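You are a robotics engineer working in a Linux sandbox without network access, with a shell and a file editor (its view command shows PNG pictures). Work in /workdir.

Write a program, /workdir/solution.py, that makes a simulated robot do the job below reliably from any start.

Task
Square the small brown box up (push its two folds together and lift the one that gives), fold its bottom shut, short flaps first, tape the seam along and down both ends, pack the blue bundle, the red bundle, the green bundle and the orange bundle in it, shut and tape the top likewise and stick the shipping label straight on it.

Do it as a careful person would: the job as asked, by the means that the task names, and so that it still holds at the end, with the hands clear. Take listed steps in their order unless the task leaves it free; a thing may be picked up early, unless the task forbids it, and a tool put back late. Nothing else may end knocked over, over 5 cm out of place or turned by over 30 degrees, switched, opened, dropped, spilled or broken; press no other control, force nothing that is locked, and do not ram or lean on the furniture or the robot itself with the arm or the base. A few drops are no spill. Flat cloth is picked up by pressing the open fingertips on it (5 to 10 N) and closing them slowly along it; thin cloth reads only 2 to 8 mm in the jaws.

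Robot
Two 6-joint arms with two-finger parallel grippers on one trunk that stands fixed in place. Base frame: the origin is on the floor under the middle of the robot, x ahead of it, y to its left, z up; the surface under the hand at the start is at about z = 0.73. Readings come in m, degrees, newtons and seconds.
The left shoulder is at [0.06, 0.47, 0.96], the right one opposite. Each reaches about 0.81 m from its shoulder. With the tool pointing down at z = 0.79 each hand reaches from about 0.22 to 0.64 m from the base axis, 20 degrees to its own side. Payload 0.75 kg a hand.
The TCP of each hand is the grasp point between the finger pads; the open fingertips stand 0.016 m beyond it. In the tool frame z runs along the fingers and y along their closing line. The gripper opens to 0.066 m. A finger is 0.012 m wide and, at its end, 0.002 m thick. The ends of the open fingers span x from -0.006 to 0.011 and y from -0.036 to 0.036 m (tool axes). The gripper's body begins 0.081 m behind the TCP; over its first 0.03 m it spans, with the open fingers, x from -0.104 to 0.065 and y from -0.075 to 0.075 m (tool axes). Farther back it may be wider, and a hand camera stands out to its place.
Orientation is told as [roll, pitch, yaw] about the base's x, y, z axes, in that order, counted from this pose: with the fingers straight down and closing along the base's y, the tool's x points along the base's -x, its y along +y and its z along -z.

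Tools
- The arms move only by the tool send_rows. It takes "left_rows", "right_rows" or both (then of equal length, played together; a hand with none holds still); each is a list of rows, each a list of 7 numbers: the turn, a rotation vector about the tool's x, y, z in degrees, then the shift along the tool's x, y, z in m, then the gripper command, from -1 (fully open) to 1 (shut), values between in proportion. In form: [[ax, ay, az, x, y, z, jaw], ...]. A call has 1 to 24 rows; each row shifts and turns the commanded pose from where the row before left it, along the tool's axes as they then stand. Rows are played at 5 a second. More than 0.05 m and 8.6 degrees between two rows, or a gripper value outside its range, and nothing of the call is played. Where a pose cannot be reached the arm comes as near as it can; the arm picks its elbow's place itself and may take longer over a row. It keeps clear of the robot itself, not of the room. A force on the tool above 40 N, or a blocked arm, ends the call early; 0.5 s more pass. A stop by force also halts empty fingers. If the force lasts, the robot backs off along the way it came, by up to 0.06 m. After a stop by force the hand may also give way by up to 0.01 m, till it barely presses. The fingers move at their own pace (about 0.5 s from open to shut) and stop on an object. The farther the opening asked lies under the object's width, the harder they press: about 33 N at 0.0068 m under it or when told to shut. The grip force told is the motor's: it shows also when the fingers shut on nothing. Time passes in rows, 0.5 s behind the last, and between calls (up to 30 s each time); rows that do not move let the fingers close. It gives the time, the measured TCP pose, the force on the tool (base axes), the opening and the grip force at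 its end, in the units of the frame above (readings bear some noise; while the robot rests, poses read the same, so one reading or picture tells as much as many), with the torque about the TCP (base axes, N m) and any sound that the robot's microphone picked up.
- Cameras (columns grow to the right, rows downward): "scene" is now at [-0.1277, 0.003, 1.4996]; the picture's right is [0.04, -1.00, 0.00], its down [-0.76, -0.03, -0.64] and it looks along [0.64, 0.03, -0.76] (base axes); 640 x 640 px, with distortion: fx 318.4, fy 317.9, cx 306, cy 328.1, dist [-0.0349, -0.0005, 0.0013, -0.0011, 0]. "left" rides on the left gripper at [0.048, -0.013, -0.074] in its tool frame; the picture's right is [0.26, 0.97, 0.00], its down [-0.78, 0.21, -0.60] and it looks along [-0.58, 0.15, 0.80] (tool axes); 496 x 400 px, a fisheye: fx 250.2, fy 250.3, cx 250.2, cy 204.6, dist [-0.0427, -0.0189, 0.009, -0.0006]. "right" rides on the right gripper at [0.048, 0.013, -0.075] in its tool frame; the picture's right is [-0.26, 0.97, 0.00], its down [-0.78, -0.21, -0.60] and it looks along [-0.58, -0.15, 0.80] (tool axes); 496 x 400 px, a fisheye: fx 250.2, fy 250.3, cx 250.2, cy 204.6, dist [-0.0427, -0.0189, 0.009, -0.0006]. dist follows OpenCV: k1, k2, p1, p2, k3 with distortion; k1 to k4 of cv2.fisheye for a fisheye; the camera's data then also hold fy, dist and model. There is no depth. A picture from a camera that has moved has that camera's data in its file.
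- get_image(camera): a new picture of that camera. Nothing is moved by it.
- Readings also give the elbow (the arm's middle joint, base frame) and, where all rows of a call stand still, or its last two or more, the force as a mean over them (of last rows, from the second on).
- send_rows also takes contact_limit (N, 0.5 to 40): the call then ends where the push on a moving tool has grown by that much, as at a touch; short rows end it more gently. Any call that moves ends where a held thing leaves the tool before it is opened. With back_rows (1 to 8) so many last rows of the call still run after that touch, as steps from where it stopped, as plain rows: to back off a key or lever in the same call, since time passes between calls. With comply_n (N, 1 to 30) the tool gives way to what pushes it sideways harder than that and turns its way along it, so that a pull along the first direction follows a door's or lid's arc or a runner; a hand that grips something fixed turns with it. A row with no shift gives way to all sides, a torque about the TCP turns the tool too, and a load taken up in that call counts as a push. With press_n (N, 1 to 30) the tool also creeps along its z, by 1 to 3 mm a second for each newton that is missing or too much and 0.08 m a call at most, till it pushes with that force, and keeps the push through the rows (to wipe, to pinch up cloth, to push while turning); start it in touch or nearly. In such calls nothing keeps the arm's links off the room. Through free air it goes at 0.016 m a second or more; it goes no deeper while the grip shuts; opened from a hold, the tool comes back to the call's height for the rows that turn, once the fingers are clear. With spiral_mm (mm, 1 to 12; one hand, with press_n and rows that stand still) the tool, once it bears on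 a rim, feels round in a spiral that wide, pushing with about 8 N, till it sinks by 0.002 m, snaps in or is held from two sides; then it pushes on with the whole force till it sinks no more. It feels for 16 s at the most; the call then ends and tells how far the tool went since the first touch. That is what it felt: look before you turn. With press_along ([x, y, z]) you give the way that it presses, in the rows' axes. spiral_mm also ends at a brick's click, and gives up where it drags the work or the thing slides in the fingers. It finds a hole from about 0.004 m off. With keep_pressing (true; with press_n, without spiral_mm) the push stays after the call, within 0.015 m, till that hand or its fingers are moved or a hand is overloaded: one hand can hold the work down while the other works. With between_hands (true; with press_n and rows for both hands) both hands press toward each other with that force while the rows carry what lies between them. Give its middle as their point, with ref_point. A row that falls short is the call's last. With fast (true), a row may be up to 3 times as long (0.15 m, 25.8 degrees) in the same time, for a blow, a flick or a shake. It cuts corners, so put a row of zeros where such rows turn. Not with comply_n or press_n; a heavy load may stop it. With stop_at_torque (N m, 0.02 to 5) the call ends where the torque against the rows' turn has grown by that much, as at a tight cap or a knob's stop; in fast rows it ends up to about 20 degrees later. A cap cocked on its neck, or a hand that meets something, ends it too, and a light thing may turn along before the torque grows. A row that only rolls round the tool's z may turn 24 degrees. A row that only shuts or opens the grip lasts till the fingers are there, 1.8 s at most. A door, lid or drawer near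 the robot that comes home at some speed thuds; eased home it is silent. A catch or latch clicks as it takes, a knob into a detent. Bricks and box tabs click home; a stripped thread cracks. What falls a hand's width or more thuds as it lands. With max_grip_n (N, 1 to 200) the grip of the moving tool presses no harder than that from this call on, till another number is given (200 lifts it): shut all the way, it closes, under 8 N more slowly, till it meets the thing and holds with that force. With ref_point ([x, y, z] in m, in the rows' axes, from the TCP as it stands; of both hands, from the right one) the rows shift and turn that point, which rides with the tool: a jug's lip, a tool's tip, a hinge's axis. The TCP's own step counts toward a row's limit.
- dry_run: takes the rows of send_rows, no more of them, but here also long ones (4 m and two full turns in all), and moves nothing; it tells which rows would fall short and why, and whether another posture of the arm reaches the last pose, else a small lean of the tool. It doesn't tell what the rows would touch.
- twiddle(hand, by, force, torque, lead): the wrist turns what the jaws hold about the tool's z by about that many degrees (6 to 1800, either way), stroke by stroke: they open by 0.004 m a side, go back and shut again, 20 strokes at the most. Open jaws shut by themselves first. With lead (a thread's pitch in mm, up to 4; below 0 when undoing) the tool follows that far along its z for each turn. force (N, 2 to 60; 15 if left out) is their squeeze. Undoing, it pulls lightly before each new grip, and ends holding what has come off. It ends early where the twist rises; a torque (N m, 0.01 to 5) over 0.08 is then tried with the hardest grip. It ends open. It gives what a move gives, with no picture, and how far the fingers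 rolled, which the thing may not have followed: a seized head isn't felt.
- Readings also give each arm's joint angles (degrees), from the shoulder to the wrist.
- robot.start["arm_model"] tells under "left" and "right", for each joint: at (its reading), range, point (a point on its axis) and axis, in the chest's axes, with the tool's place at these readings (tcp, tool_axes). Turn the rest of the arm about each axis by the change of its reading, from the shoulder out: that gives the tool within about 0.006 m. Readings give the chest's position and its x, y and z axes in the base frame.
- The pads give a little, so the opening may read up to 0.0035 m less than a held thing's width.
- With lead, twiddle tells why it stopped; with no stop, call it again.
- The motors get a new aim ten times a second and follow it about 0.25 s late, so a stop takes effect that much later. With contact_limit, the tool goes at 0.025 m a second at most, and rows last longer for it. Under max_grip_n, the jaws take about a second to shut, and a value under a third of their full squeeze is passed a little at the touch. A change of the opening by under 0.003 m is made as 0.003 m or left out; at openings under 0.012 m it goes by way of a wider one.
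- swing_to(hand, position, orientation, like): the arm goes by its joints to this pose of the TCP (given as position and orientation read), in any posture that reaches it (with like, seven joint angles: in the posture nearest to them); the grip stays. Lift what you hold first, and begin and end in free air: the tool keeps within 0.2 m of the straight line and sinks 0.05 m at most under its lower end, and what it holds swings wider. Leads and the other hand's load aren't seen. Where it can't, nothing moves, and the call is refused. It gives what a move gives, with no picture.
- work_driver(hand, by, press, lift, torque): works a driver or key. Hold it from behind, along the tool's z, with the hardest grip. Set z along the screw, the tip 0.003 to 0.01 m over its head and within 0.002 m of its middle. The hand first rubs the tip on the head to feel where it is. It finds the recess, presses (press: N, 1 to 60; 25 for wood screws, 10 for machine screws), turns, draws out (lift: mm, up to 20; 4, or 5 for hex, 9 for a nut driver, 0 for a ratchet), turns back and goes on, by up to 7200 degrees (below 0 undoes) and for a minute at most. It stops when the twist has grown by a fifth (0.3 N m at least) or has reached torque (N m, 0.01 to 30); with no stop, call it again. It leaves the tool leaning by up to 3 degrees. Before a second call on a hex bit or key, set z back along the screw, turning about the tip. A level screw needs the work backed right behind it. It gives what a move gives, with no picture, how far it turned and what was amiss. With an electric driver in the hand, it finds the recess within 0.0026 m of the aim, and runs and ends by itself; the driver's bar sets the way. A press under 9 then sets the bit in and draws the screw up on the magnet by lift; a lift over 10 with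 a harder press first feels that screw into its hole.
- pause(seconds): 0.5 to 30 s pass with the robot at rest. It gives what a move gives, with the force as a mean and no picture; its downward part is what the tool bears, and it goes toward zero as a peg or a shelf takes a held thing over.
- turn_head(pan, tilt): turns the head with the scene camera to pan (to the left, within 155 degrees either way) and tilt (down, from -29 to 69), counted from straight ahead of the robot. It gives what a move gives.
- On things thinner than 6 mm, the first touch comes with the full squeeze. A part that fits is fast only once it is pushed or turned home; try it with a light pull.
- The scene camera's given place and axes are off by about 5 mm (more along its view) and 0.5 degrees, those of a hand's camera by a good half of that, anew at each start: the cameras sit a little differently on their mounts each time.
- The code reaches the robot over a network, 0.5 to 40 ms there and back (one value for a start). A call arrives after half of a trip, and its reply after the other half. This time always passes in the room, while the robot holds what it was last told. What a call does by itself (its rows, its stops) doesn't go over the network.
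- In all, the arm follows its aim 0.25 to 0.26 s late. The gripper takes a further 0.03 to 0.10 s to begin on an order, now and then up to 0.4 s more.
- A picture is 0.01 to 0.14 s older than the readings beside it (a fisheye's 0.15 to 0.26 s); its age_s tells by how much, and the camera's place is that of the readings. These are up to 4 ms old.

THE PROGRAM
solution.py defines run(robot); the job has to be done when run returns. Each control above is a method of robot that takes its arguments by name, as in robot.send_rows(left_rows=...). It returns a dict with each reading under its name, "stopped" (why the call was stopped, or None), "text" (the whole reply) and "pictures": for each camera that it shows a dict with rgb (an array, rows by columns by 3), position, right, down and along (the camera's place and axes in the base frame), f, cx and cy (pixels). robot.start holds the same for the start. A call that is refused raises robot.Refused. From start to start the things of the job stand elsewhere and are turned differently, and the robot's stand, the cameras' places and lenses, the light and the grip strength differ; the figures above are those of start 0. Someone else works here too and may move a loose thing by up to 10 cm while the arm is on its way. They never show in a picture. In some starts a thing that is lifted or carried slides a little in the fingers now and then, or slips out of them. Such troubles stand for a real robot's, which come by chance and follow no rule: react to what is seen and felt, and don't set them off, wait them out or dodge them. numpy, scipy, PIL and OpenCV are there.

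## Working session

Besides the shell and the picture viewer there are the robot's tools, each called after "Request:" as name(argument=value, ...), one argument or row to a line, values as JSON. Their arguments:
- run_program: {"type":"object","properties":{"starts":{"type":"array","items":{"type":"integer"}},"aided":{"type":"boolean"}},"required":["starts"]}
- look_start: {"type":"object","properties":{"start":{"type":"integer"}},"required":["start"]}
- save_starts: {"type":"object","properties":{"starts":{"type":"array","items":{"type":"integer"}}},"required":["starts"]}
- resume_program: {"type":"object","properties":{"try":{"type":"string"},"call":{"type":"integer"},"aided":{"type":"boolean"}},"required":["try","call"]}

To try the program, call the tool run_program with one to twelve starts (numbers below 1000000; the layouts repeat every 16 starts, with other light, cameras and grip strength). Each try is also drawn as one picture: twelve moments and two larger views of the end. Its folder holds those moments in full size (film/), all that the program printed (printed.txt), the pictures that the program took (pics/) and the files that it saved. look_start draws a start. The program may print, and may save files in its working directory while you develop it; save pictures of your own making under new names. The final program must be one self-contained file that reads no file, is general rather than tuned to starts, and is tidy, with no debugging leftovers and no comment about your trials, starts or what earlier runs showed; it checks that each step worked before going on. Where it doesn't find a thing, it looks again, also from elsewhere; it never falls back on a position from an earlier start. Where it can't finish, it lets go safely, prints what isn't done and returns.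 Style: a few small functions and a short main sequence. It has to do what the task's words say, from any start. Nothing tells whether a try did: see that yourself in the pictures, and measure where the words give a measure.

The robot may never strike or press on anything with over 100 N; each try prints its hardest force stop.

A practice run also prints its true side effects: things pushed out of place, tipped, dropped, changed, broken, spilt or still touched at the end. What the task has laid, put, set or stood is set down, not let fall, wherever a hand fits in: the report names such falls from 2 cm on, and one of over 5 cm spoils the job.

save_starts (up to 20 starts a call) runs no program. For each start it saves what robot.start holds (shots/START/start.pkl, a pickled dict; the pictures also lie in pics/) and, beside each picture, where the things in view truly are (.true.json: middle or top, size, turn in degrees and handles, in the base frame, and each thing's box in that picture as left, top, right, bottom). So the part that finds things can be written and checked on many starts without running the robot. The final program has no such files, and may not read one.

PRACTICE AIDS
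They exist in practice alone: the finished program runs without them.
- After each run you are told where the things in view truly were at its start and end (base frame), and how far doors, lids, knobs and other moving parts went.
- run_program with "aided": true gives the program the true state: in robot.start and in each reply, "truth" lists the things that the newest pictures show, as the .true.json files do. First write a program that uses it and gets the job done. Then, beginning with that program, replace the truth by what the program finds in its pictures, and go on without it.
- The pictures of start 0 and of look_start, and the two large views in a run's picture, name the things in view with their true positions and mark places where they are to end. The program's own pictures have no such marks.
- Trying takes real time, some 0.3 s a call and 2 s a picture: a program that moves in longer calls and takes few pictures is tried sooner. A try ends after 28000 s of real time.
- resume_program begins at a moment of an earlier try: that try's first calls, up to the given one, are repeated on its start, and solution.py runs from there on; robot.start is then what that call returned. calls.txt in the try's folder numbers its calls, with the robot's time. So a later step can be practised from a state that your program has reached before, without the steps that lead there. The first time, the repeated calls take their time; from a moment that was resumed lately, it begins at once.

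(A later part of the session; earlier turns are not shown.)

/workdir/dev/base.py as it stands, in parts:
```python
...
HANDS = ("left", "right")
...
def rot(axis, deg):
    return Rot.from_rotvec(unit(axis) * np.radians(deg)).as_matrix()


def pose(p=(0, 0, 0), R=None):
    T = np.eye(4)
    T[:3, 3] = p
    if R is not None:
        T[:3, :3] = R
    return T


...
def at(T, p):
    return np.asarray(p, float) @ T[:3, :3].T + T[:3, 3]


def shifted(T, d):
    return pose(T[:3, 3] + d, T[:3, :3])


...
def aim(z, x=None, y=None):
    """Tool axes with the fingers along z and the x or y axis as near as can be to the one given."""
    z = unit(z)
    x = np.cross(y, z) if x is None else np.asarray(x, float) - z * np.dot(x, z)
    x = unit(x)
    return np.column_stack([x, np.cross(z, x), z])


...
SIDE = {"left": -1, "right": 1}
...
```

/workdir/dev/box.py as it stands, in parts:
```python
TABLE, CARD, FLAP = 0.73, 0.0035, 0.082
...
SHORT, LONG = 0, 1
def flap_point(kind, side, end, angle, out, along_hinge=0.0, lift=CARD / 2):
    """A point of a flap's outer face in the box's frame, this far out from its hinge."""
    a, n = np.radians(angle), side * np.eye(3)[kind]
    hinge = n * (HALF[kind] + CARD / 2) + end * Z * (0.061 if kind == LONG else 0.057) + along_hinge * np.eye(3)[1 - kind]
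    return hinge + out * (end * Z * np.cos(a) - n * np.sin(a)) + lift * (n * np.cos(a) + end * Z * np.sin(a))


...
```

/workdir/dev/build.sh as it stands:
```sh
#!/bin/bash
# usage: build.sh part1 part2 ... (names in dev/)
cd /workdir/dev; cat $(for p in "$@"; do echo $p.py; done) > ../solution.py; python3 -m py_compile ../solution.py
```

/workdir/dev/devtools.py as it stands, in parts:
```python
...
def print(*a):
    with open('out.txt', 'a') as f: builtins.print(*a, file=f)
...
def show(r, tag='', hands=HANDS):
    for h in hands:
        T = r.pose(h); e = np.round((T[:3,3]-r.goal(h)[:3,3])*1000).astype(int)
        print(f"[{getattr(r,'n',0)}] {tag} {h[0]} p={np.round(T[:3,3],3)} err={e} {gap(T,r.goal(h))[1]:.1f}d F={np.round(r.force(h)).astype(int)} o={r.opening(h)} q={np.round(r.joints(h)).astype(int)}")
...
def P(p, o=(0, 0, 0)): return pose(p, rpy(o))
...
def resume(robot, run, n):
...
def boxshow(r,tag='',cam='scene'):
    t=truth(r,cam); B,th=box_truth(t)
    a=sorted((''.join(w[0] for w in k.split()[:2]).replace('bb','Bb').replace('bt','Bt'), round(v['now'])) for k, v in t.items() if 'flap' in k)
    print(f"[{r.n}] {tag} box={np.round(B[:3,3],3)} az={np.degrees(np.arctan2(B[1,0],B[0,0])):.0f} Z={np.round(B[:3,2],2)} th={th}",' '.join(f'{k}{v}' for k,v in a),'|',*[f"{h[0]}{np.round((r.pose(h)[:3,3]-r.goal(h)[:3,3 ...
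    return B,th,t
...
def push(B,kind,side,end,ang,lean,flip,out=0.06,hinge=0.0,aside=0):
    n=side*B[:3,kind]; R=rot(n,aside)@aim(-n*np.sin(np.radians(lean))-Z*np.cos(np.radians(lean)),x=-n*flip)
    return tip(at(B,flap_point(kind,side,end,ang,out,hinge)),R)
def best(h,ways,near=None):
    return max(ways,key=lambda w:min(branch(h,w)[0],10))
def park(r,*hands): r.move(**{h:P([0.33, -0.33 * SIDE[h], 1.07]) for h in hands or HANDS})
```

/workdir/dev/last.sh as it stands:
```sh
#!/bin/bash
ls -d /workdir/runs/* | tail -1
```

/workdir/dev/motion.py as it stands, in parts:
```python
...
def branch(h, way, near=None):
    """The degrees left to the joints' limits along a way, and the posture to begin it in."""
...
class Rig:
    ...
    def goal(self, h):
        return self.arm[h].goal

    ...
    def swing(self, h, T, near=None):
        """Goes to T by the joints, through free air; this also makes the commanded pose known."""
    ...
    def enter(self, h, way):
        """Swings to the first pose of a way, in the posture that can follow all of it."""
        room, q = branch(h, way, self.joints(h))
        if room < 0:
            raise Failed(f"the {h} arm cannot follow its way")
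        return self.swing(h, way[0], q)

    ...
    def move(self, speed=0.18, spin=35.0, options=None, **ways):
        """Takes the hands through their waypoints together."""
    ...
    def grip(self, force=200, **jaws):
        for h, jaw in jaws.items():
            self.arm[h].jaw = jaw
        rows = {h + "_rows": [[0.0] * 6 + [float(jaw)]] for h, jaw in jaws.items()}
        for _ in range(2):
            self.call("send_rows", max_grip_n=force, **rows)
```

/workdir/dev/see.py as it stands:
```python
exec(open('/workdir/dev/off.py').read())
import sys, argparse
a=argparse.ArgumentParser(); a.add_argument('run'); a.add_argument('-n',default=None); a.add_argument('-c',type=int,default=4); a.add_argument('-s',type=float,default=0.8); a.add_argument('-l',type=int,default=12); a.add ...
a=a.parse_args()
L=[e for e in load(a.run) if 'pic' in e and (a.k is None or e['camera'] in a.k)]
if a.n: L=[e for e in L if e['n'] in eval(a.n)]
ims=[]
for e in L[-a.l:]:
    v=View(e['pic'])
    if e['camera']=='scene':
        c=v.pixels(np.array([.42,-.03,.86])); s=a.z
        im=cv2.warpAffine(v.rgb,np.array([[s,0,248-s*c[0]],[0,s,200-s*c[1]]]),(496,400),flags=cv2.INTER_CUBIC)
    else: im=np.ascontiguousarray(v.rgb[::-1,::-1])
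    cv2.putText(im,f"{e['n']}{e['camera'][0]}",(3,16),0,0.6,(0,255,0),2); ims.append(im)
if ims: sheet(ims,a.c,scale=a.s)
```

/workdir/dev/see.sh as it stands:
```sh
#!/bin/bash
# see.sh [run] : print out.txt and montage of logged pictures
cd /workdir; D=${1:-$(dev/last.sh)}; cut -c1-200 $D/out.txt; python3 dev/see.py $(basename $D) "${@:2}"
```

```bash
cd /workdir; python3 - <<'E'
s=open('dev/devtools.py').read()
s=s.replace('''def park(r,*hands): r.move(**{h:P([0.33, -0.33 * SIDE[h], 1.07]) for h in hands or HANDS})''','''def park(r,*hands):
    for h in hands or HANDS: r.swing(h,P([0.33, -0.33 * SIDE[h], 1.07]),np.array([27,-11,104,0,87,27]))''')
open('dev/devtools.py','w').write(s)
E
dev/build.sh base motion box devtools e13; python3 dev/fake.py 029 170 2>&1| tail -5
```

```text
dry ok: calls 67 time 54
```

Request:
resume_program(
  try="029_start15",
  call=170,
  aided=true,
)

```text
start 15: the program ran to its end; ended at 199 s after 67 calls; force stops 0; side effects: none; picture: runs/031_start15/film.png
truly, at the start (base frame, m): small brown box middle [0.446, 0.022, 0.732], turned -90.0 degrees; blue bundle middle [0.291, 0.351, 0.78], turned -101.0 degrees; small brown box inside top [0.391, 0.022, 0.816], turned -90.0 degrees; red bundle middle [0.411, 0.281, 0.78], turned -86.0 degrees; green bundle middle [0.484, 0.33, 0.78], turned -79.0 degrees; orange bundle middle [0.586, 0.354, 0.78], turned 112.0 degrees; shipping label middle [0.521, -0.34, 0.805], turned -90.0 degrees; small brown box left bottom flap middle [0.347, 0.05, 0.739], turned to 0.0 degrees (shut 90.0, open 0.0); small brown box front bottom flap middle [0.343, 0.022, 0.732], turned to 0.0 degrees (shut 90.0, open 0.0); small brown box left wall middle [0.446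, 0.05, 0.739], turned to 2.0 degrees (shut 90.0, open 0.0); small brown box back bottom flap middle [0.343, -0.142, 0.741], turned to 0.0 degrees (shut 90.0, open 0.0); small brown box back wall middle [0.446, -0.142, 0.741], turned to 178.0 degrees (shut 90.0, open 0.0); small brown box left top flap middle [0.545, 0.05, 0.739], turned to 0.0 degrees (shut 90.0, open 0.0); small brown box front top flap middle [0.549, 0.022, 0.732], turned to 0.0 degrees (shut 90.0, open 0.0); small brown box back top flap middle [0.549, -0.142, 0.741], turned to 0.0 degrees (shut 90.0, open 0.0); leaflet middle [0.735, -0.06, 0.863], turned -90.0 degrees
truly, at the end (base frame, m): small brown box middle [0.239, -0.14, 0.874], turned -57.0 degrees; blue bundle middle [0.291, 0.351, 0.78], turned -101.0 degrees; small brown box inside top [0.31, -0.095, 0.929], turned -57.0 degrees; red bundle middle [0.401, 0.338, 0.78], turned -85.0 degrees; green bundle middle [0.484, 0.33, 0.78], turned -79.0 degrees; orange bundle middle [0.586, 0.354, 0.78], turned 112.0 degrees; shipping label middle [0.521, -0.34, 0.805], turned -90.0 degrees; small brown box right bottom flap middle [0.382, -0.234, 0.973], turned to -0.3 degrees (shut 90.0, open 0.0); small brown box right wall middle [0.382, -0.234, 0.874], turned to 56.9 degrees (shut 90.0, open 0.0); small brown box back bottom flap middle [0.406, -0.14, 0.977], turned to 1.0 degrees (shut 90.0, open 0.0); small brown box front bottom flap middle [0.24, -0.14, 0.977], turned to 1.3 degrees (shut 90.0, open 0.0); small brown box back wall middle [0.407, -0.139, 0.874], turned to 123.1 degrees (shut 90.0, open 0.0); small brown box left bottom flap middle [0.264, -0.044, 0.973], turned to -1.1 degrees (shut 90.0, open 0.0); small brown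 box right top flap middle [0.382, -0.235, 0.775], turned to -0.6 degrees (shut 90.0, open 0.0); small brown box left wall middle [0.264, -0.045, 0.874], turned to 56.9 degrees (shut 90.0, open 0.0); small brown box back top flap middle [0.406, -0.14, 0.771], turned to 1.4 degrees (shut 90.0, open 0.0)
truly, parts that move: small brown box left bottom flap turns from 90 (shut) to 0 (open) degrees: 0 at the start, -2.7 to 1.4 on the way, -1.1 at the end; small brown box front bottom flap turns from 90 (shut) to 0 (open) degrees: 0 at the start, 0 to 3.5 on the way, 1.3 at the end; small brown box left wall turns from 90 (shut) to 0 (open) degrees: 2 at the start, 2 to 90.7 on the way, 56.9 at the end; small brown box back bottom flap turns from 90 (shut) to 0 (open) degrees: 0 at the start, -0.3 to 1.2 on the way, 1 at the end; small brown box back wall turns from 90 (shut) to 0 (open) degrees: 178 at the start, 89.3 to 178 on the way, 123.1 at the end; small brown box left top flap turns from 90 (shut) to 0 (open) degrees: 0 at the start, -0.1 to 0 on the way, -0.1 at the end; small brown box front top flap turns from 90 (shut) to 0 (open) degrees: 0 at the start, -1.6 to 1.4 on the way, 0.8 at the end; small brown box back top flap turns from 90 (shut) to 0 (open) degrees: 0 at the start, 0 to 2.4 on the way, 1.4 at the end
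```

```bash
cd /workdir; dev/see.sh "" -l 20 -s 0.6 -c 5
```

```text
[171]  box=[ 0.357 -0.055  0.874] az=133 Z=[-0. -0. -1.] th=88.2 Bb0 fb1 ft1 lb1 rb0 rt0 | l[-4  1 -1] r[-1 -1 -2]
[177]  l p=[0.369 0.053 1.005] err=[-1 -1  0] 0.4d F=[0 0 4] o=0.0024 q=[55 14 88 -5 50 11]
[178] held box=[ 0.359 -0.049  0.874] az=132 Z=[ 0.  0. -1.] th=87.0 Bb0 Bt0 fb1 lb1 lt0 rb0 | l[-1 -1  0] r[-1 -2 -2]
[184] (10, 40) box=[ 0.351 -0.034  0.874] az=132 Z=[ 0. -0. -1.] th=75.6 Bb0 Bt0 fb1 lb1 rb3 rt0 | l[-1 -1  0] r[ 1 -2  2]
[186] (25, 40) box=[ 0.35  -0.015  0.874] az=132 Z=[-0. -0. -1.] th=64.0 Bb0 Bt0 fb1 lb1 rb4 rt0 | l[-1 -1  0] r[ 3 -4  1]
[188] (45, 40) box=[0.353 0.006 0.874] az=132 Z=[-0.  0. -1.] th=53.1 Bb0 Bt0 fb1 lb1 rb4 rt0 | l[-1 -1  0] r[ 6 -8  2]
[190] (65, 40) box=[0.362 0.03  0.874] az=132 Z=[ 0.  0. -1.] th=41.8 Bb0 Bt0 fb1 lb1 rb2 rt0 | l[ 0 -1  0] r[ 5 -5  3]
[192] (90, 35) box=[0.366 0.039 0.874] az=132 Z=[ 0.  0. -1.] th=38.0 Bb0 Bt1 fb1 lb1 rb1 rt0 | l[0 0 0] r[ 4 -5  4]
[194] (115, 25) box=[0.366 0.037 0.874] az=133 Z=[-0. -0. -1.] th=39.7 Bb1 Bt2 fb1 lb1 rb1 rt0 | l[1 1 0] r[10 -4 19]
[196] (135, 15) box=[0.367 0.037 0.874] az=132 Z=[-0. -0. -1.] th=39.9 Bb1 Bt2 fb1 lb1 rb1 rt0 | l[2 2 0] r[14 -2 32]
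[198] free box=[ 0.351 -0.018  0.874] az=133 Z=[-0. -0. -1.] th=66.0 Bb1 Bt1 fb1 lb1 lt0 rb1 | l[0 0 0] r[ 1 -1  0]
[204]  box=[ 0.351 -0.018  0.874] az=132 Z=[-0. -0. -1.] th=66.0 Bb1 fb1 lb1 rb1 rt0 | l[-1  0  0] r[1 0 0]
[210]  r p=[ 0.334 -0.125  1.006] err=[-1  2  1] 0.6d F=[2 2 6] o=0.0024 q=[ 39  16  84  29  83 -98]
[211] held box=[ 0.356 -0.025  0.876] az=129 Z=[-0.    0.02 -1.  ] th=66.3 Bb1 fb4 ft1 lb1 rb-4 rt0 | l[-1  1  0] r[-1  2  1]
[217] (10, 40) box=[ 0.362 -0.034  0.876] az=131 Z=[-0.    0.02 -1.  ] th=55.5 Bb1 fb3 lb0 lt0 rb-4 rt0 | l[ 1  3 -2] r[-1  1  1]
[219] (25, 40) box=[ 0.367 -0.04   0.876] az=132 Z=[-0.    0.02 -1.  ] th=48.1 Bb1 fb2 ft-1 lb0 lt0 rb-4 | l[ 0  4 -2] r[-1  1  1]
[221] (45, 40) box=[ 0.371 -0.045  0.876] az=134 Z=[ 0.    0.02 -1.  ] th=40.2 Bb1 fb2 ft-2 lb0 lt0 rb-4 | l[ 2  3 -1] r[-1  1  1]
[223] (65, 40) box=[ 0.373 -0.048  0.875] az=136 Z=[ 0.    0.02 -1.  ] th=35.0 Bb1 fb1 ft-1 lb0 lt0 rb-5 rt0 | l[0 2 4] r[ 0 -1  1]
[225] (90, 35) box=[ 0.375 -0.054  0.874] az=137 Z=[ 0.  0. -1.] th=27.4 Bb1 fb1 ft1 lb0 lt0 rb-2 rt0 | l[-4 -6 24] r[ 0 -2  1]
[227] (115, 25) box=[ 0.377 -0.056  0.874] az=137 Z=[ 0.  0. -1.] th=23.3 Bb1 fb1 ft1 lb0 lt0 rb-2 rt0 | l[ -4 -10  40] r[ 0 -3  1]
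[229] (135, 15) box=[ 0.377 -0.057  0.874] az=138 Z=[ 0.  0. -1.] th=23.0 Bb1 fb1 ft1 lb0 lt0 rb-1 rt0 | l[ -4 -13  49] r[ 0 -3  1]
[231] free box=[ 0.378 -0.059  0.874] az=131 Z=[-0.01 -0.01 -1.  ] th=25.8 Bb1 Bt2 fb3 ft0 lb-1 rb0 rt-1 | l[0 0 0] r[-3  2  2]
[237]  box=[ 0.334 -0.132  0.874] az=123 Z=[-0.  0. -1.] th=56.9 Bb1 Bt1 fb1 lb-1 rb0 rt-1 | l[0 0 1] r[0 1 0]
```

View /tmp/m.png

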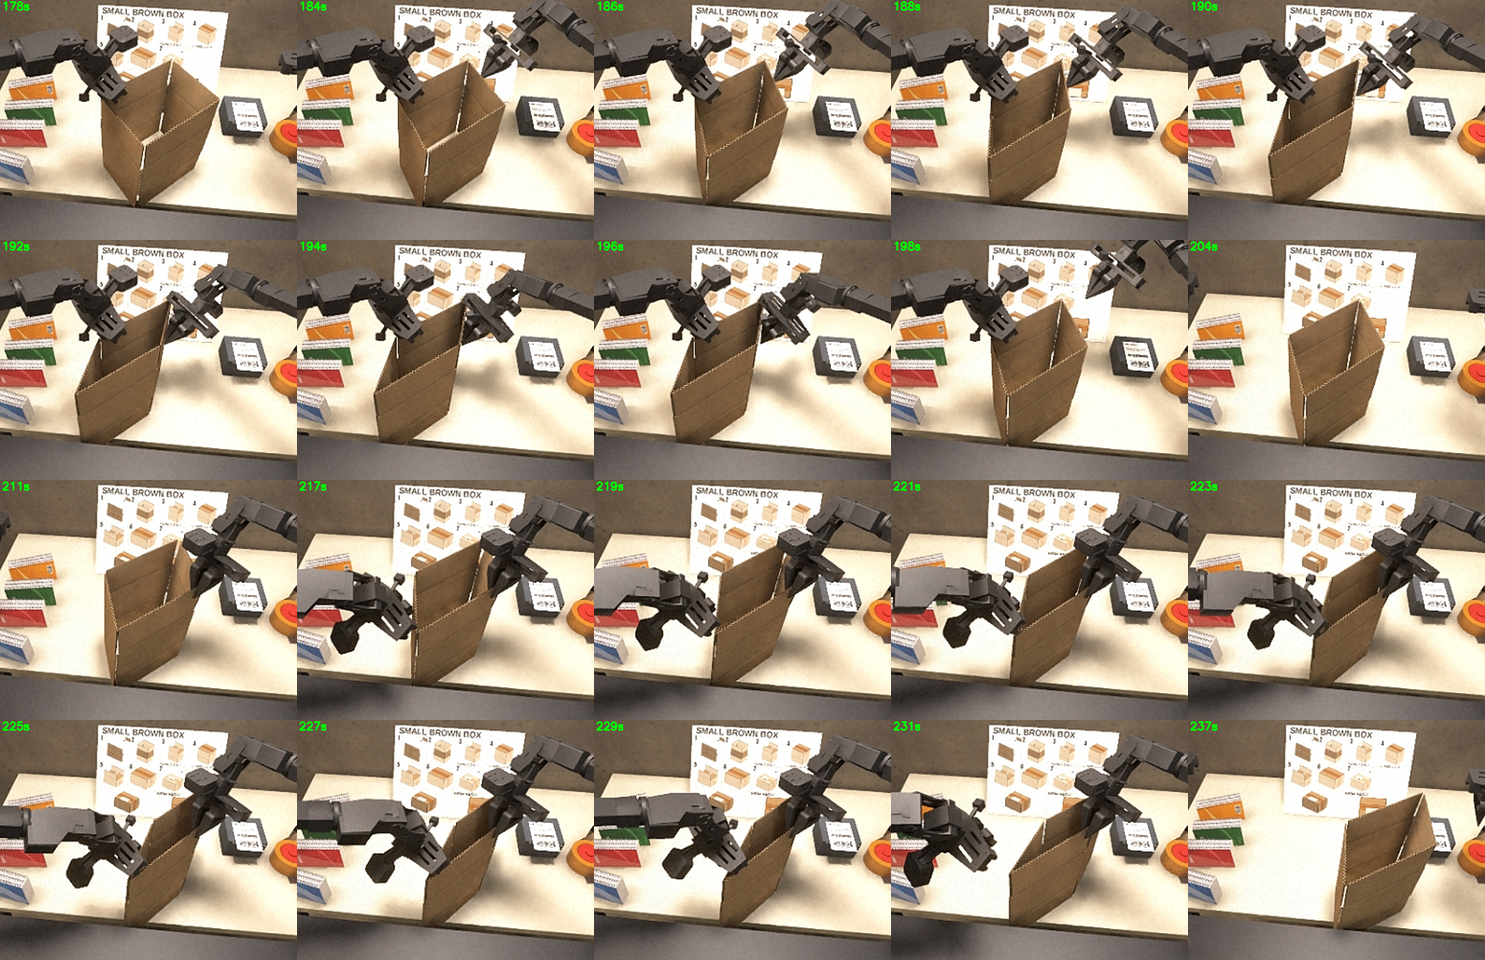

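```bash
cd /workdir
cat > dev/e15.py <<'E'
def about(B,kind,side,end,ang):
    c=at(B,flap_point(kind,side,end,0,0,0,0)); R=rot(np.cross(Z,-side*B[:3,kind]),ang)
    return pose(c-R@c,R)
def run(robot):
    r = resume(robot,'029',163)
    B,th,t=boxshow(r)
    r.grip(right=0); r.move(right=shifted(r.goal('right')@pose([0,0,-0.01]),[0,0,0.035])); r.grip(right=1)
    steps=[(5,35),(12,35),(20,35),(30,35),(45,35),(65,35),(90,30),(115,20),(135,10)]
    h='right'; kind=SHORT; side=-1
    def way(flip,aside):
        w=[push(B,kind,side,-1,a,l,flip,0.065,0,aside) for a,l in steps]; n=side*B[:3,kind]
        return [shifted(w[0],0.03*n+0.03*Z),shifted(w[0],0.02*n)]+w
    w=best(h,[way(f,a) for a in (0,12,-12,24,-24) for f in (1,-1)]); r.enter(h,w); r.move(**{h:w[1]})
    for i in range(2,len(steps)+2):
        r.move(speed=0.04,**{h:w[i]}); boxshow(r,str(steps[i-2]))
    r.move(speed=0.08,**{h:[w[-2],w[-3],shifted(w[-4],[0,0,0.03]),w[0]]}); boxshow(r,'free')
    park(r,'right'); B,th,t=boxshow(r,'free'); T=r.goal('left')
    for a in (10,20,30,45,0):
        r.move(speed=0.06,left=about(B,SHORT,1,-1,a)@T); boxshow(r,f'turn {a}'); show(r,'',['left']); print(r.read['left_wrist_torque'])
E
dev/build.sh base motion box devtools e15; python3 dev/fake.py 029 163 2>&1| tail -5
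```

```text
    qs.append(self.solve(T, qs[-1]))
              ~~~~~~~~~~^^^^^^^^^^^
  File "/workdir/solution.py", line 164, in solve
    raise Failed(f"the {self.name} hand does not reach {np.round(T[:3, 3], 3)}")
<run_path>.Failed: the left hand does not reach [0.3   0.019 0.993]
```

```bash
cd /workdir; sed -i "/park(r,'right'); B,th/,\$d" dev/e15.py; dev/build.sh base motion box devtools e15; python3 dev/fake.py 029 163 2>&1| tail -5
```

```text
dry ok: calls 28 time 19
```

Request:
resume_program(
  try="029_start15",
  call=163,
  aided=true,
)

```text
start 15: the program ran to its end; ended at 154 s after 28 calls; force stops 0; side effects: ship left bottom is still touched; picture: runs/032_start15/film.png
truly, at the start (base frame, m): small brown box middle [0.446, 0.022, 0.732], turned -90.0 degrees; blue bundle middle [0.291, 0.351, 0.78], turned -101.0 degrees; small brown box inside top [0.391, 0.022, 0.816], turned -90.0 degrees; red bundle middle [0.411, 0.281, 0.78], turned -86.0 degrees; green bundle middle [0.484, 0.33, 0.78], turned -79.0 degrees; orange bundle middle [0.586, 0.354, 0.78], turned 112.0 degrees; shipping label middle [0.521, -0.34, 0.805], turned -90.0 degrees; small brown box left bottom flap middle [0.347, 0.05, 0.739], turned to 0.0 degrees (shut 90.0, open 0.0); small brown box front bottom flap middle [0.343, 0.022, 0.732], turned to 0.0 degrees (shut 90.0, open 0.0); small brown box left wall middle [0.446, 0.05, 0.739], turned to 2.0 degrees (shut 90.0, open 0.0); small brown box back bottom flap middle [0.343, -0.142, 0.741], turned to 0.0 degrees (shut 90.0, open 0.0); small brown box back wall middle [0.446, -0.142, 0.741], turned to 178.0 degrees (shut 90.0, open 0.0); small brown box left top flap middle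 [0.545, 0.05, 0.739], turned to 0.0 degrees (shut 90.0, open 0.0); small brown box front top flap middle [0.549, 0.022, 0.732], turned to 0.0 degrees (shut 90.0, open 0.0); small brown box back top flap middle [0.549, -0.142, 0.741], turned to 0.0 degrees (shut 90.0, open 0.0); leaflet middle [0.735, -0.06, 0.863], turned -90.0 degrees
truly, at the end (base frame, m): small brown box middle [0.333, -0.051, 0.874], turned -14.0 degrees; blue bundle middle [0.291, 0.351, 0.78], turned -101.0 degrees; small brown box inside top [0.353, 0.031, 0.929], turned -14.0 degrees; red bundle middle [0.401, 0.338, 0.78], turned -85.0 degrees; green bundle middle [0.484, 0.33, 0.78], turned -79.0 degrees; orange bundle middle [0.586, 0.354, 0.78], turned 112.0 degrees; shipping label middle [0.521, -0.34, 0.805], turned -90.0 degrees; small brown box left bottom flap middle [0.287, 0.033, 0.973], turned to 2.7 degrees (shut 90.0, open 0.0); small brown box front bottom flap middle [0.333, -0.051, 0.977], turned to 0.2 degrees (shut 90.0, open 0.0); small brown box left wall middle [0.285, 0.035, 0.875], turned to 57.0 degrees (shut 90.0, open 0.0); small brown box right bottom flap middle [0.501, -0.021, 0.973], turned to 1.1 degrees (shut 90.0, open 0.0); small brown box back bottom flap middle [0.454, 0.065, 0.977], turned to 0.0 degrees (shut 90.0, open 0.0); small brown box back wall middle [0.454, 0.066, 0.875], turned to 123.0 degrees (shut 90.0, open 0.0); small brown box left top flap middle [0.285, 0.036, 0.776], turned to 0.0 degrees (shut 90.0, open 0.0); small brown box right wall middle [0.501, -0.02, 0.874], turned to 57.0 degrees (shut 90.0, open 0.0); small brown box front top flap middle [0.333, -0.051, 0.772], turned to -0.5 degrees (shut 90.0, open 0.0)
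truly, parts that move: small brown box left bottom flap turns from 90 (shut) to 0 (open) degrees: 0 at the start, -2.7 to 5.3 on the way, 2.7 at the end; small brown box front bottom flap turns from 90 (shut) to 0 (open) degrees: 0 at the start, -0.8 to 1 on the way, 0.2 at the end; small brown box left wall turns from 90 (shut) to 0 (open) degrees: 2 at the start, 2 to 90.7 on the way, 57 at the end; small brown box back bottom flap turns from 90 (shut) to 0 (open) degrees: 0 at the start, 0 to 0 on the way, 0 at the end; small brown box back wall turns from 90 (shut) to 0 (open) degrees: 178 at the start, 89.3 to 178 on the way, 123 at the end; small brown box left top flap turns from 90 (shut) to 0 (open) degrees: 0 at the start, 0 to 0 on the way, 0 at the end; small brown box front top flap turns from 90 (shut) to 0 (open) degrees: 0 at the start, -2.4 to 1.1 on the way, -0.5 at the end; small brown box back top flap turns from 90 (shut) to 0 (open) degrees: 0 at the start, 0 to 0.1 on the way, 0.1 at the end
```

```bash
cd /workdir; dev/see.sh "" -l 10 -s 0.6 -c 5
```

```text
[164]  box=[ 0.361 -0.052  0.878] az=132 Z=[-0.03 -0.03 -1.  ] th=90.7 Bb0 fb1 lb1 lt0 rb0 rt0 | l[-1  0 -3] r[-6  7  1]
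[173] (5, 35) box=[ 0.366 -0.046  0.877] az=136 Z=[-0.02 -0.03 -1.  ] th=87.4 Bb0 fb1 lb2 lt0 rb3 rt0 | l[-2  0 -4] r[ 3 -5  1]
[175] (12, 35) box=[ 0.373 -0.037  0.877] az=141 Z=[-0.02 -0.03 -1.  ] th=81.9 Bb0 fb1 lb3 lt0 rb6 rt0 | l[-2  0 -4] r[ 5 -6  1]
[177] (20, 35) box=[ 0.386 -0.015  0.877] az=152 Z=[-0.02 -0.03 -1.  ] th=70.7 Bb0 fb1 lb4 lt0 rb6 rt0 | l[-3  0 -4] r[ 3 -4  1]
[179] (30, 35) box=[ 0.386 -0.012  0.877] az=154 Z=[-0.01 -0.03 -1.  ] th=68.4 Bb0 fb1 lb4 lt0 rb3 rt0 | l[-5  0 -4] r[ 8 -8  2]
[181] (45, 35) box=[ 0.384 -0.008  0.876] az=156 Z=[-0.01 -0.03 -1.  ] th=65.2 Bb0 fb0 lb4 lt0 rb2 rt0 | l[-9 -2 -4] r[ 13 -12   2]
[183] (65, 35) box=[ 0.381 -0.004  0.876] az=158 Z=[-0.01 -0.03 -1.  ] th=61.3 Bb0 fb0 lb5 lt0 rb2 rt0 | l[-13  -4  -5] r[ 18 -16   5]
[185] (90, 30) box=[0.38  0.    0.876] az=159 Z=[-0.01 -0.02 -1.  ] th=58.6 Bb0 fb-1 ft1 lb5 rb2 rt0 | l[-16  -4  -5] r[ 20 -17   5]
[187] (115, 20) box=[0.39  0.019 0.875] az=166 Z=[-0.01  0.01 -1.  ] th=55.7 Bb0 fb0 ft0 lb3 rb1 rt0 | l[-11  -3  -5] r[ 8 -4 11]
[189] (135, 10) box=[0.39  0.022 0.874] az=167 Z=[-0.  0. -1.] th=54.5 Bb0 fb0 ft-2 lb3 rb1 rt0 | l[-11  -3  -6] r[13  0 29]
[191] free box=[0.396 0.02  0.874] az=166 Z=[-0.    0.01 -1.  ] th=57.0 Bb0 fb0 ft0 lb3 lt0 rb1 | l[-5 -1 -6] r[ 0 -2  2]
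```

View /tmp/m.png

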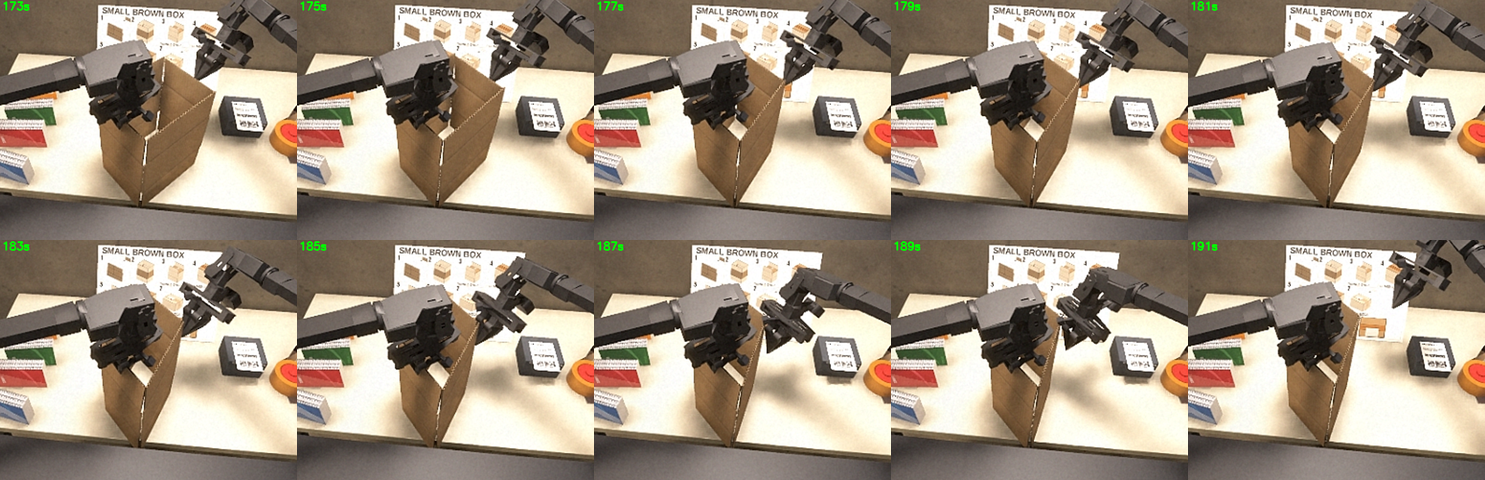

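```bash
cd /workdir
cat >> dev/devtools.py <<'E'
def padpush(B,kind,side,end,ang,lean,flip,half,out=0.065,hinge=0.0,aside=0,deep=0.0):
    n=side*B[:3,kind]; R=rot(n,aside)@aim(-n*np.sin(np.radians(lean))-Z*np.cos(np.radians(lean)),y=n*flip)
    return pose(at(B,flap_point(kind,side,end,ang,out,hinge,CARD/2-deep))-R@[0.003,flip*half,0.016],R)
E
cat > dev/e15.py <<'E'
def run(robot):
    r = resume(robot,'029',163)
    B,th,t=boxshow(r); B=pose([*B[:2,3],0.873],aim(-Z,x=B[:3,0]))
    r.grip(right=-0.3,left=-0.3)
    steps=[(-6,0),(-6,20),(5,25),(12,25),(20,28),(30,30),(45,35),(65,38),(90,40),(110,35),(125,30)]
    W={}
    for h in HANDS:
        s=-SIDE[h]; flip=np.sign(r.goal(h)[:3,1]@B[:3,0])*s
        W[h]=max(([padpush(B,SHORT,s,-1,a,l,flip,0.0215,aside=k*s) for a,l in steps] for k in (0,10,-10,20,-20)),key=lambda w:min(branch(h,w)[0],5))
    for i in range(len(steps)):
        r.move(speed=0.04,**{h:W[h][i] for h in HANDS}); boxshow(r,str(steps[i]))
    r.move(speed=0.06,**{h:[w[-2],w[-3],w[-4],w[-5],shifted(w[-6],[0,0,0.03])] for h,w in W.items()}); boxshow(r,'free')
E
dev/build.sh base motion box devtools e15; python3 dev/fake.py 029 163 2>&1| tail -5
```

```text
dry ok: calls 27 time 15
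```

Request:
resume_program(
  try="029_start15",
  call=163,
  aided=true,
)

```text
start 15: the program ran to its end; ended at 151 s after 27 calls; force stops 0; side effects: none; picture: runs/033_start15/film.png
truly, at the start (base frame, m): small brown box middle [0.446, 0.022, 0.732], turned -90.0 degrees; blue bundle middle [0.291, 0.351, 0.78], turned -101.0 degrees; small brown box inside top [0.391, 0.022, 0.816], turned -90.0 degrees; red bundle middle [0.411, 0.281, 0.78], turned -86.0 degrees; green bundle middle [0.484, 0.33, 0.78], turned -79.0 degrees; orange bundle middle [0.586, 0.354, 0.78], turned 112.0 degrees; shipping label middle [0.521, -0.34, 0.805], turned -90.0 degrees; small brown box left bottom flap middle [0.347, 0.05, 0.739], turned to 0.0 degrees (shut 90.0, open 0.0); small brown box front bottom flap middle [0.343, 0.022, 0.732], turned to 0.0 degrees (shut 90.0, open 0.0); small brown box left wall middle [0.446, 0.05, 0.739], turned to 2.0 degrees (shut 90.0, open 0.0); small brown box back bottom flap middle [0.343, -0.142, 0.741], turned to 0.0 degrees (shut 90.0, open 0.0); small brown box back wall middle [0.446, -0.142, 0.741], turned to 178.0 degrees (shut 90.0, open 0.0); small brown box left top flap middle [0.545, 0.05, 0.739], turned to 0.0 degrees (shut 90.0, open 0.0); small brown box front top flap middle [0.549, 0.022, 0.732], turned to 0.0 degrees (shut 90.0, open 0.0); small brown box back top flap middle [0.549, -0.142, 0.741], turned to 0.0 degrees (shut 90.0, open 0.0); leaflet middle [0.735, -0.06, 0.863], turned -90.0 degrees
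truly, at the end (base frame, m): small brown box middle [0.294, -0.11, 0.874], turned -48.0 degrees; blue bundle middle [0.291, 0.351, 0.78], turned -101.0 degrees; small brown box inside top [0.356, -0.054, 0.929], turned -48.0 degrees; red bundle middle [0.401, 0.338, 0.78], turned -85.0 degrees; green bundle middle [0.484, 0.33, 0.78], turned -79.0 degrees; orange bundle middle [0.586, 0.354, 0.78], turned 112.0 degrees; shipping label middle [0.521, -0.34, 0.805], turned -90.0 degrees; small brown box right bottom flap middle [0.41, -0.111, 0.951], turned to 60.5 degrees (shut 90.0, open 0.0); small brown box left bottom flap middle [0.308, -0.001, 0.95], turned to 62.3 degrees (shut 90.0, open 0.0); small brown box back bottom flap middle [0.424, -0.001, 0.977], turned to -1.3 degrees (shut 90.0, open 0.0); small brown box front bottom flap middle [0.293, -0.111, 0.977], turned to -1.5 degrees (shut 90.0, open 0.0); small brown box right wall middle [0.434, -0.139, 0.874], turned to 87.7 degrees (shut 90.0, open 0.0); small brown box left wall middle [0.284, 0.027, 0.874], turned to 87.7 degrees (shut 90.0, open 0.0); small brown box back wall middle [0.423, -0.002, 0.874], turned to 92.3 degrees (shut 90.0, open 0.0); small brown box right top flap middle [0.433, -0.139, 0.775], turned to -0.0 degrees (shut 90.0, open 0.0); small brown box left top flap middle [0.284, 0.027, 0.775], turned to 0.0 degrees (shut 90.0, open 0.0)
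truly, parts that move: small brown box left bottom flap turns from 90 (shut) to 0 (open) degrees: 0 at the start, 0 to 121.5 on the way, 62.3 at the end; small brown box front bottom flap turns from 90 (shut) to 0 (open) degrees: 0 at the start, -4 to 0.9 on the way, -1.5 at the end; small brown box left wall turns from 90 (shut) to 0 (open) degrees: 2 at the start, 2 to 90.7 on the way, 87.7 at the end; small brown box back bottom flap turns from 90 (shut) to 0 (open) degrees: 0 at the start, -3.7 to 0 on the way, -1.3 at the end; small brown box back wall turns from 90 (shut) to 0 (open) degrees: 178 at the start, 89.3 to 178 on the way, 92.3 at the end; small brown box left top flap turns from 90 (shut) to 0 (open) degrees: 0 at the start, 0 to 0 on the way, 0 at the end; small brown box front top flap turns from 90 (shut) to 0 (open) degrees: 0 at the start, 0 to 0 on the way, 0 at the end; small brown box back top flap turns from 90 (shut) to 0 (open) degrees: 0 at the start, 0 to 1.3 on the way, 1.3 at the end
```

```bash
cd /workdir; dev/see.sh "" -l 10 -s 0.6 -c 5
```

```text
[164]  box=[ 0.361 -0.052  0.878] az=132 Z=[-0.03 -0.03 -1.  ] th=90.7 Bb0 fb1 lb1 lt0 rb0 rt0 | l[-1  0 -3] r[-6  7  1]
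[168] (-6, 0) box=[ 0.357 -0.055  0.874] az=133 Z=[-0. -0. -1.] th=88.2 Bb0 fb1 lb1 lt0 rb0 rt0 | l[1 0 5] r[-1 -1  1]
[170] (-6, 20) box=[ 0.357 -0.055  0.874] az=133 Z=[-0. -0. -1.] th=88.2 Bb0 fb1 lb1 lt0 rb0 rt0 | l[0 0 1] r[ 1 -2  1]
[172] (5, 25) box=[ 0.357 -0.055  0.874] az=133 Z=[ 0. -0. -1.] th=87.3 Bb0 fb1 lb2 lt0 rb0 rt0 | l[-1  0  1] r[ 2 -2  1]
[174] (12, 25) box=[ 0.358 -0.057  0.874] az=134 Z=[ 0.  0. -1.] th=85.6 Bb0 fb1 lb6 lt0 rb5 rt0 | l[-3  0  1] r[ 5 -5 -1]
[176] (20, 28) box=[ 0.359 -0.057  0.874] az=133 Z=[ 0.  0. -1.] th=84.5 Bb0 fb1 lb13 lt0 rb11 rt0 | l[-2 -1  2] r[ 7 -7 -1]
[178] (30, 30) box=[ 0.359 -0.057  0.874] az=133 Z=[ 0.  0. -1.] th=84.5 Bb0 fb0 lb22 lt0 rb17 rt0 | l[-3  0  3] r[ 10 -10   3]
[180] (45, 35) box=[ 0.359 -0.057  0.874] az=133 Z=[ 0.  0. -1.] th=84.5 Bb-1 fb-2 lb40 lt0 rb35 rt0 | l[-3 -2  4] r[ 9 -8  5]
[182] (65, 38) box=[ 0.359 -0.058  0.874] az=133 Z=[ 0.  0. -1.] th=85.1 Bb-4 Bt0 fb-4 lb58 lt0 rb57 rt0 | l[-4 -2  8] r[ 8 -7  7]
[184] (90, 40) box=[ 0.361 -0.056  0.874] az=132 Z=[ 0.  0. -1.] th=87.7 Bb-2 fb-2 lb88 lt0 rb88 rt0 | l[ 1 -1  6] r[ 6 -4  5]
[186] (110, 35) box=[ 0.36  -0.056  0.874] az=132 Z=[ 0. -0. -1.] th=87.6 Bb-1 fb-2 lb107 lt0 rb109 rt0 | l[ 2 -1  8] r[4 1 6]
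[188] (125, 30) box=[ 0.361 -0.055  0.874] az=132 Z=[ 0.  0. -1.] th=87.5 Bb-2 fb-2 lb122 lt0 rb118 rt0 | l[ 5 -1  9] r[ 7  3 15]
[190] free box=[ 0.359 -0.056  0.874] az=132 Z=[ 0.  0. -1.] th=87.7 Bb-1 fb-2 lb62 lt0 rb60 rt0 | l[-3 -1  0] r[ 1 -1  0]
```

View /tmp/m.png

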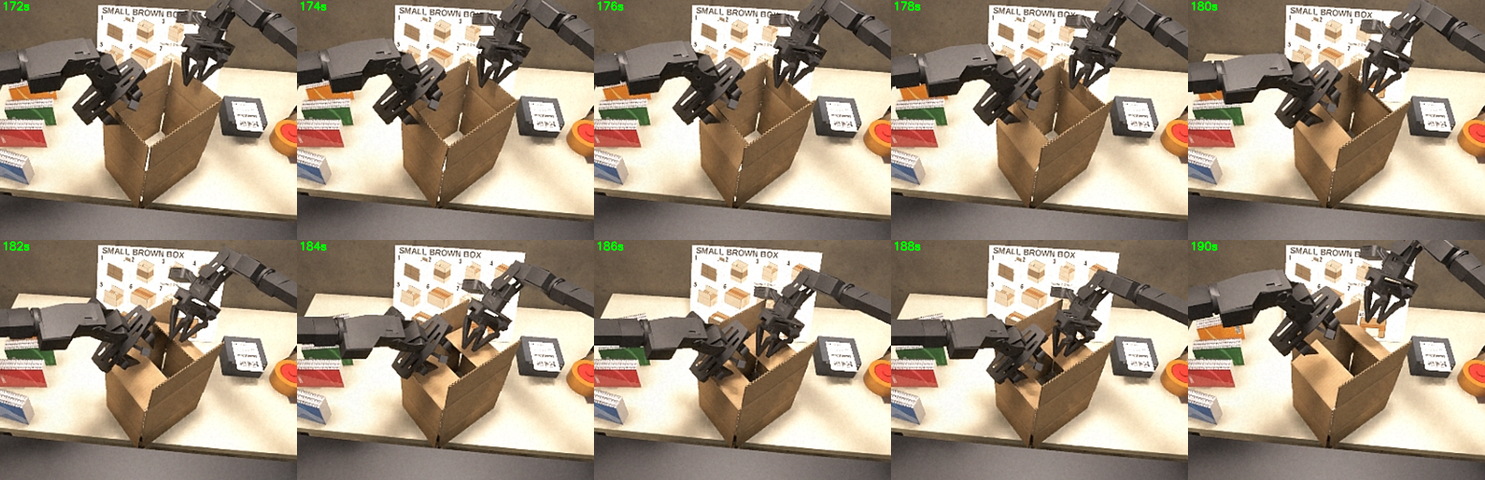

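```bash
cd /workdir
cat > dev/e16.py <<'E'
def run(robot):
    r = resume(robot,'033',190)
    r.move(**{h:shifted(r.goal(h),[0,0,0.04]) for h in HANDS}); park(r)
    B,th,t=boxshow(r); B=pose([*B[:2,3],0.873],aim(-Z,x=B[:3,0]))
    steps=[(-10,15),(5,22),(15,25),(25,28),(40,32),(55,35),(75,40),(93,40)]
    W={}
    for h in HANDS:
        s=-SIDE[h]
        def way(flip,k):
            w=[padpush(B,LONG,s,-1,a,l,flip,0.0215,out=0.06,hinge=0.0,aside=k) for a,l in steps]
            return [shifted(w[0],[0,0,0.04])]+w
        W[h]=best(h,[way(f,k) for k in (0,10,-10,20,-20,30,-30) for f in (1,-1)])
        r.enter(h,W[h]); show(r,'',[h])
    for i in range(1,len(steps)+1):
        r.move(speed=0.04,**{h:W[h][i] for h in HANDS}); boxshow(r,str(steps[i-1]))
    r.move(speed=0.06,**{h:[w[-2],w[-3],w[-4],shifted(w[-5],[0,0,0.04])] for h,w in W.items()}); boxshow(r,'free')
    park(r); boxshow(r)
E
dev/build.sh base motion box devtools e16; python3 dev/fake.py 033 190 2>&1| tail -5; grep p= /tmp/fake/out.txt
```

```text
dry ok: calls 27 time 24
[195]  l p=[ 0.413 -0.003  1.067] err=[-2 -4 13] 2.1d F=[ 0  0 -3] o=0.0429 q=[48 37 38 15 84 -2]
[196]  r p=[ 0.298 -0.103  1.063] err=[ 1  4 10] 1.8d F=[-9 -8 -4] o=0.0429 q=[ 59   4  86  -5  74 -73]
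```

Request:
resume_program(
  try="033_start15",
  call=190,
  aided=true,
)

```text
start 15: the program ran to its end; ended at 176 s after 27 calls; force stops 0; side effects: none; picture: runs/034_start15/film.png
truly, at the start (base frame, m): small brown box middle [0.446, 0.022, 0.732], turned -90.0 degrees; blue bundle middle [0.291, 0.351, 0.78], turned -101.0 degrees; small brown box inside top [0.391, 0.022, 0.816], turned -90.0 degrees; red bundle middle [0.411, 0.281, 0.78], turned -86.0 degrees; green bundle middle [0.484, 0.33, 0.78], turned -79.0 degrees; orange bundle middle [0.586, 0.354, 0.78], turned 112.0 degrees; shipping label middle [0.521, -0.34, 0.805], turned -90.0 degrees; small brown box left bottom flap middle [0.347, 0.05, 0.739], turned to 0.0 degrees (shut 90.0, open 0.0); small brown box front bottom flap middle [0.343, 0.022, 0.732], turned to 0.0 degrees (shut 90.0, open 0.0); small brown box left wall middle [0.446, 0.05, 0.739], turned to 2.0 degrees (shut 90.0, open 0.0); small brown box back bottom flap middle [0.343, -0.142, 0.741], turned to 0.0 degrees (shut 90.0, open 0.0); small brown box back wall middle [0.446, -0.142, 0.741], turned to 178.0 degrees (shut 90.0, open 0.0); small brown box left top flap middle [0.545, 0.05, 0.739], turned to 0.0 degrees (shut 90.0, open 0.0); small brown box front top flap middle [0.549, 0.022, 0.732], turned to 0.0 degrees (shut 90.0, open 0.0); small brown box back top flap middle [0.549, -0.142, 0.741], turned to 0.0 degrees (shut 90.0, open 0.0); leaflet middle [0.735, -0.06, 0.863], turned -90.0 degrees
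truly, at the end (base frame, m): small brown box middle [0.351, -0.171, 0.874], turned -85.0 degrees; blue bundle middle [0.291, 0.351, 0.78], turned -101.0 degrees; small brown box inside top [0.435, -0.164, 0.928], turned -85.0 degrees; red bundle middle [0.401, 0.338, 0.78], turned -85.0 degrees; green bundle middle [0.484, 0.33, 0.78], turned -79.0 degrees; orange bundle middle [0.586, 0.354, 0.78], turned 112.0 degrees; shipping label middle [0.521, -0.34, 0.805], turned -90.0 degrees; small brown box right bottom flap middle [0.443, -0.245, 0.955], turned to 54.8 degrees (shut 90.0, open 0.0); small brown box front bottom flap middle [0.35, -0.171, 0.977], turned to -0.8 degrees (shut 90.0, open 0.0); small brown box right wall middle [0.445, -0.28, 0.874], turned to 87.0 degrees (shut 90.0, open 0.0); small brown box back bottom flap middle [0.52, -0.165, 0.976], turned to -0.9 degrees (shut 90.0, open 0.0); small brown box left bottom flap middle [0.427, -0.094, 0.95], turned to 61.8 degrees (shut 90.0, open 0.0); small brown box back wall middle [0.519, -0.165, 0.874], turned to 93.0 degrees (shut 90.0, open 0.0); small brown box right top flap middle [0.444, -0.279, 0.775], turned to 0.4 degrees (shut 90.0, open 0.0); small brown box front top flap middle [0.351, -0.171, 0.771], turned to 0.6 degrees (shut 90.0, open 0.0); small brown box left wall middle [0.426, -0.057, 0.874], turned to 87.0 degrees (shut 90.0, open 0.0)
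truly, parts that move: small brown box left bottom flap turns from 90 (shut) to 0 (open) degrees: 0 at the start, 0 to 121.5 on the way, 61.8 at the end; small brown box front bottom flap turns from 90 (shut) to 0 (open) degrees: 0 at the start, -4 to 5 on the way, -0.8 at the end; small brown box left wall turns from 90 (shut) to 0 (open) degrees: 2 at the start, 2 to 90.7 on the way, 87 at the end; small brown box back bottom flap turns from 90 (shut) to 0 (open) degrees: 0 at the start, -3.7 to 4.8 on the way, -0.9 at the end; small brown box back wall turns from 90 (shut) to 0 (open) degrees: 178 at the start, 89.3 to 178 on the way, 93 at the end; small brown box left top flap turns from 90 (shut) to 0 (open) degrees: 0 at the start, -0.1 to 0 on the way, -0.1 at the end; small brown box front top flap turns from 90 (shut) to 0 (open) degrees: 0 at the start, -12.7 to 0.8 on the way, 0.6 at the end; small brown box back top flap turns from 90 (shut) to 0 (open) degrees: 0 at the start, 0 to 17 on the way, 5.3 at the end
```

```bash
cd /workdir; dev/see.sh "" -l 10 -s 0.6 -c 5
```

```text
[194]  box=[ 0.359 -0.056  0.874] az=132 Z=[ 0. -0. -1.] th=87.7 Bb-1 fb-2 ft1 lb62 rb60 rt0 | l[0 1 0] r[0 1 0]
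[195]  l p=[0.414 0.    1.054] err=[-1 -1  0] 0.2d F=[-9 11 -5] o=0.0424 q=[48 37 39 15 84 -2]
[196]  r p=[ 0.298 -0.108  1.054] err=[0 0 0] 0.2d F=[-2 -5 -3] o=0.0424 q=[ 59   5  87  -5  74 -72]
[198] (-10, 15) box=[ 0.359 -0.056  0.874] az=132 Z=[ 0.  0. -1.] th=87.7 Bb-1 Bt1 fb-2 ft1 lb62 rb60 | l[-1 -2  2] r[1 1 1]
[200] (5, 22) box=[ 0.361 -0.052  0.874] az=132 Z=[-0. -0. -1.] th=87.4 Bb0 Bt1 fb0 ft1 lb62 rb60 | l[3 3 0] r[0 0 0]
[202] (15, 25) box=[ 0.365 -0.05   0.874] az=129 Z=[ 0. -0. -1.] th=89.4 Bb4 Bt1 fb4 ft1 lb62 rb60 | l[12  9  0] r[-2 -1  1]
[204] (25, 28) box=[ 0.371 -0.045  0.874] az=129 Z=[ 0.  0. -1.] th=89.8 Bb5 Bt4 fb5 ft-2 lb62 rb60 | l[26 18  3] r[-4 -2  2]
[206] (40, 32) box=[ 0.379 -0.039  0.873] az=128 Z=[-0. -0. -1.] th=89.9 Bb5 Bt11 fb5 ft-6 lb62 rb61 | l[47 32  5] r[-6 -3  5]
[208] (55, 35) box=[ 0.387 -0.033  0.871] az=128 Z=[-0.01 -0.   -1.  ] th=89.9 Bb5 Bt17 fb5 ft-13 lb62 rb61 | l[63 44 10] r[-9 -3  9]
   STOP 209 stopped in row 3 (left hand): the arm was blocked (hand on something outside); the commanded po
[210] (75, 40) box=[ 0.393 -0.027  0.874] az=128 Z=[-0. -0. -1.] th=88.9 Bb2 Bt4 fb2 ft-1 lb62 rb60 | l[0 0 0] r[0 0 0]
   STOP 211 stopped in row 13 (left hand): the arm was blocked; the commanded pose is now the measured one
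[212] (93, 40) box=[ 0.399 -0.022  0.874] az=128 Z=[-0. -0. -1.] th=88.2 Bb2 Bt8 fb0 ft-3 lb62 rb60 | l[0 0 0] r[0 0 0]
   STOP 213 stopped in row 10 (left hand): the arm was blocked; the commanded pose is now the measured one
[214] free box=[ 0.398 -0.023  0.874] az=129 Z=[ 0. -0. -1.] th=88.3 Bb2 Bt5 fb1 ft0 lb62 rb60 | l[0 0 0] r[0 0 0]
[217]  box=[ 0.435 -0.168  0.874] az=95 Z=[-0. -0. -1.] th=87.0 Bb-1 fb-1 ft1 lb62 rb55 rt0 | l[0 1 0] r[-1  0  0]
```

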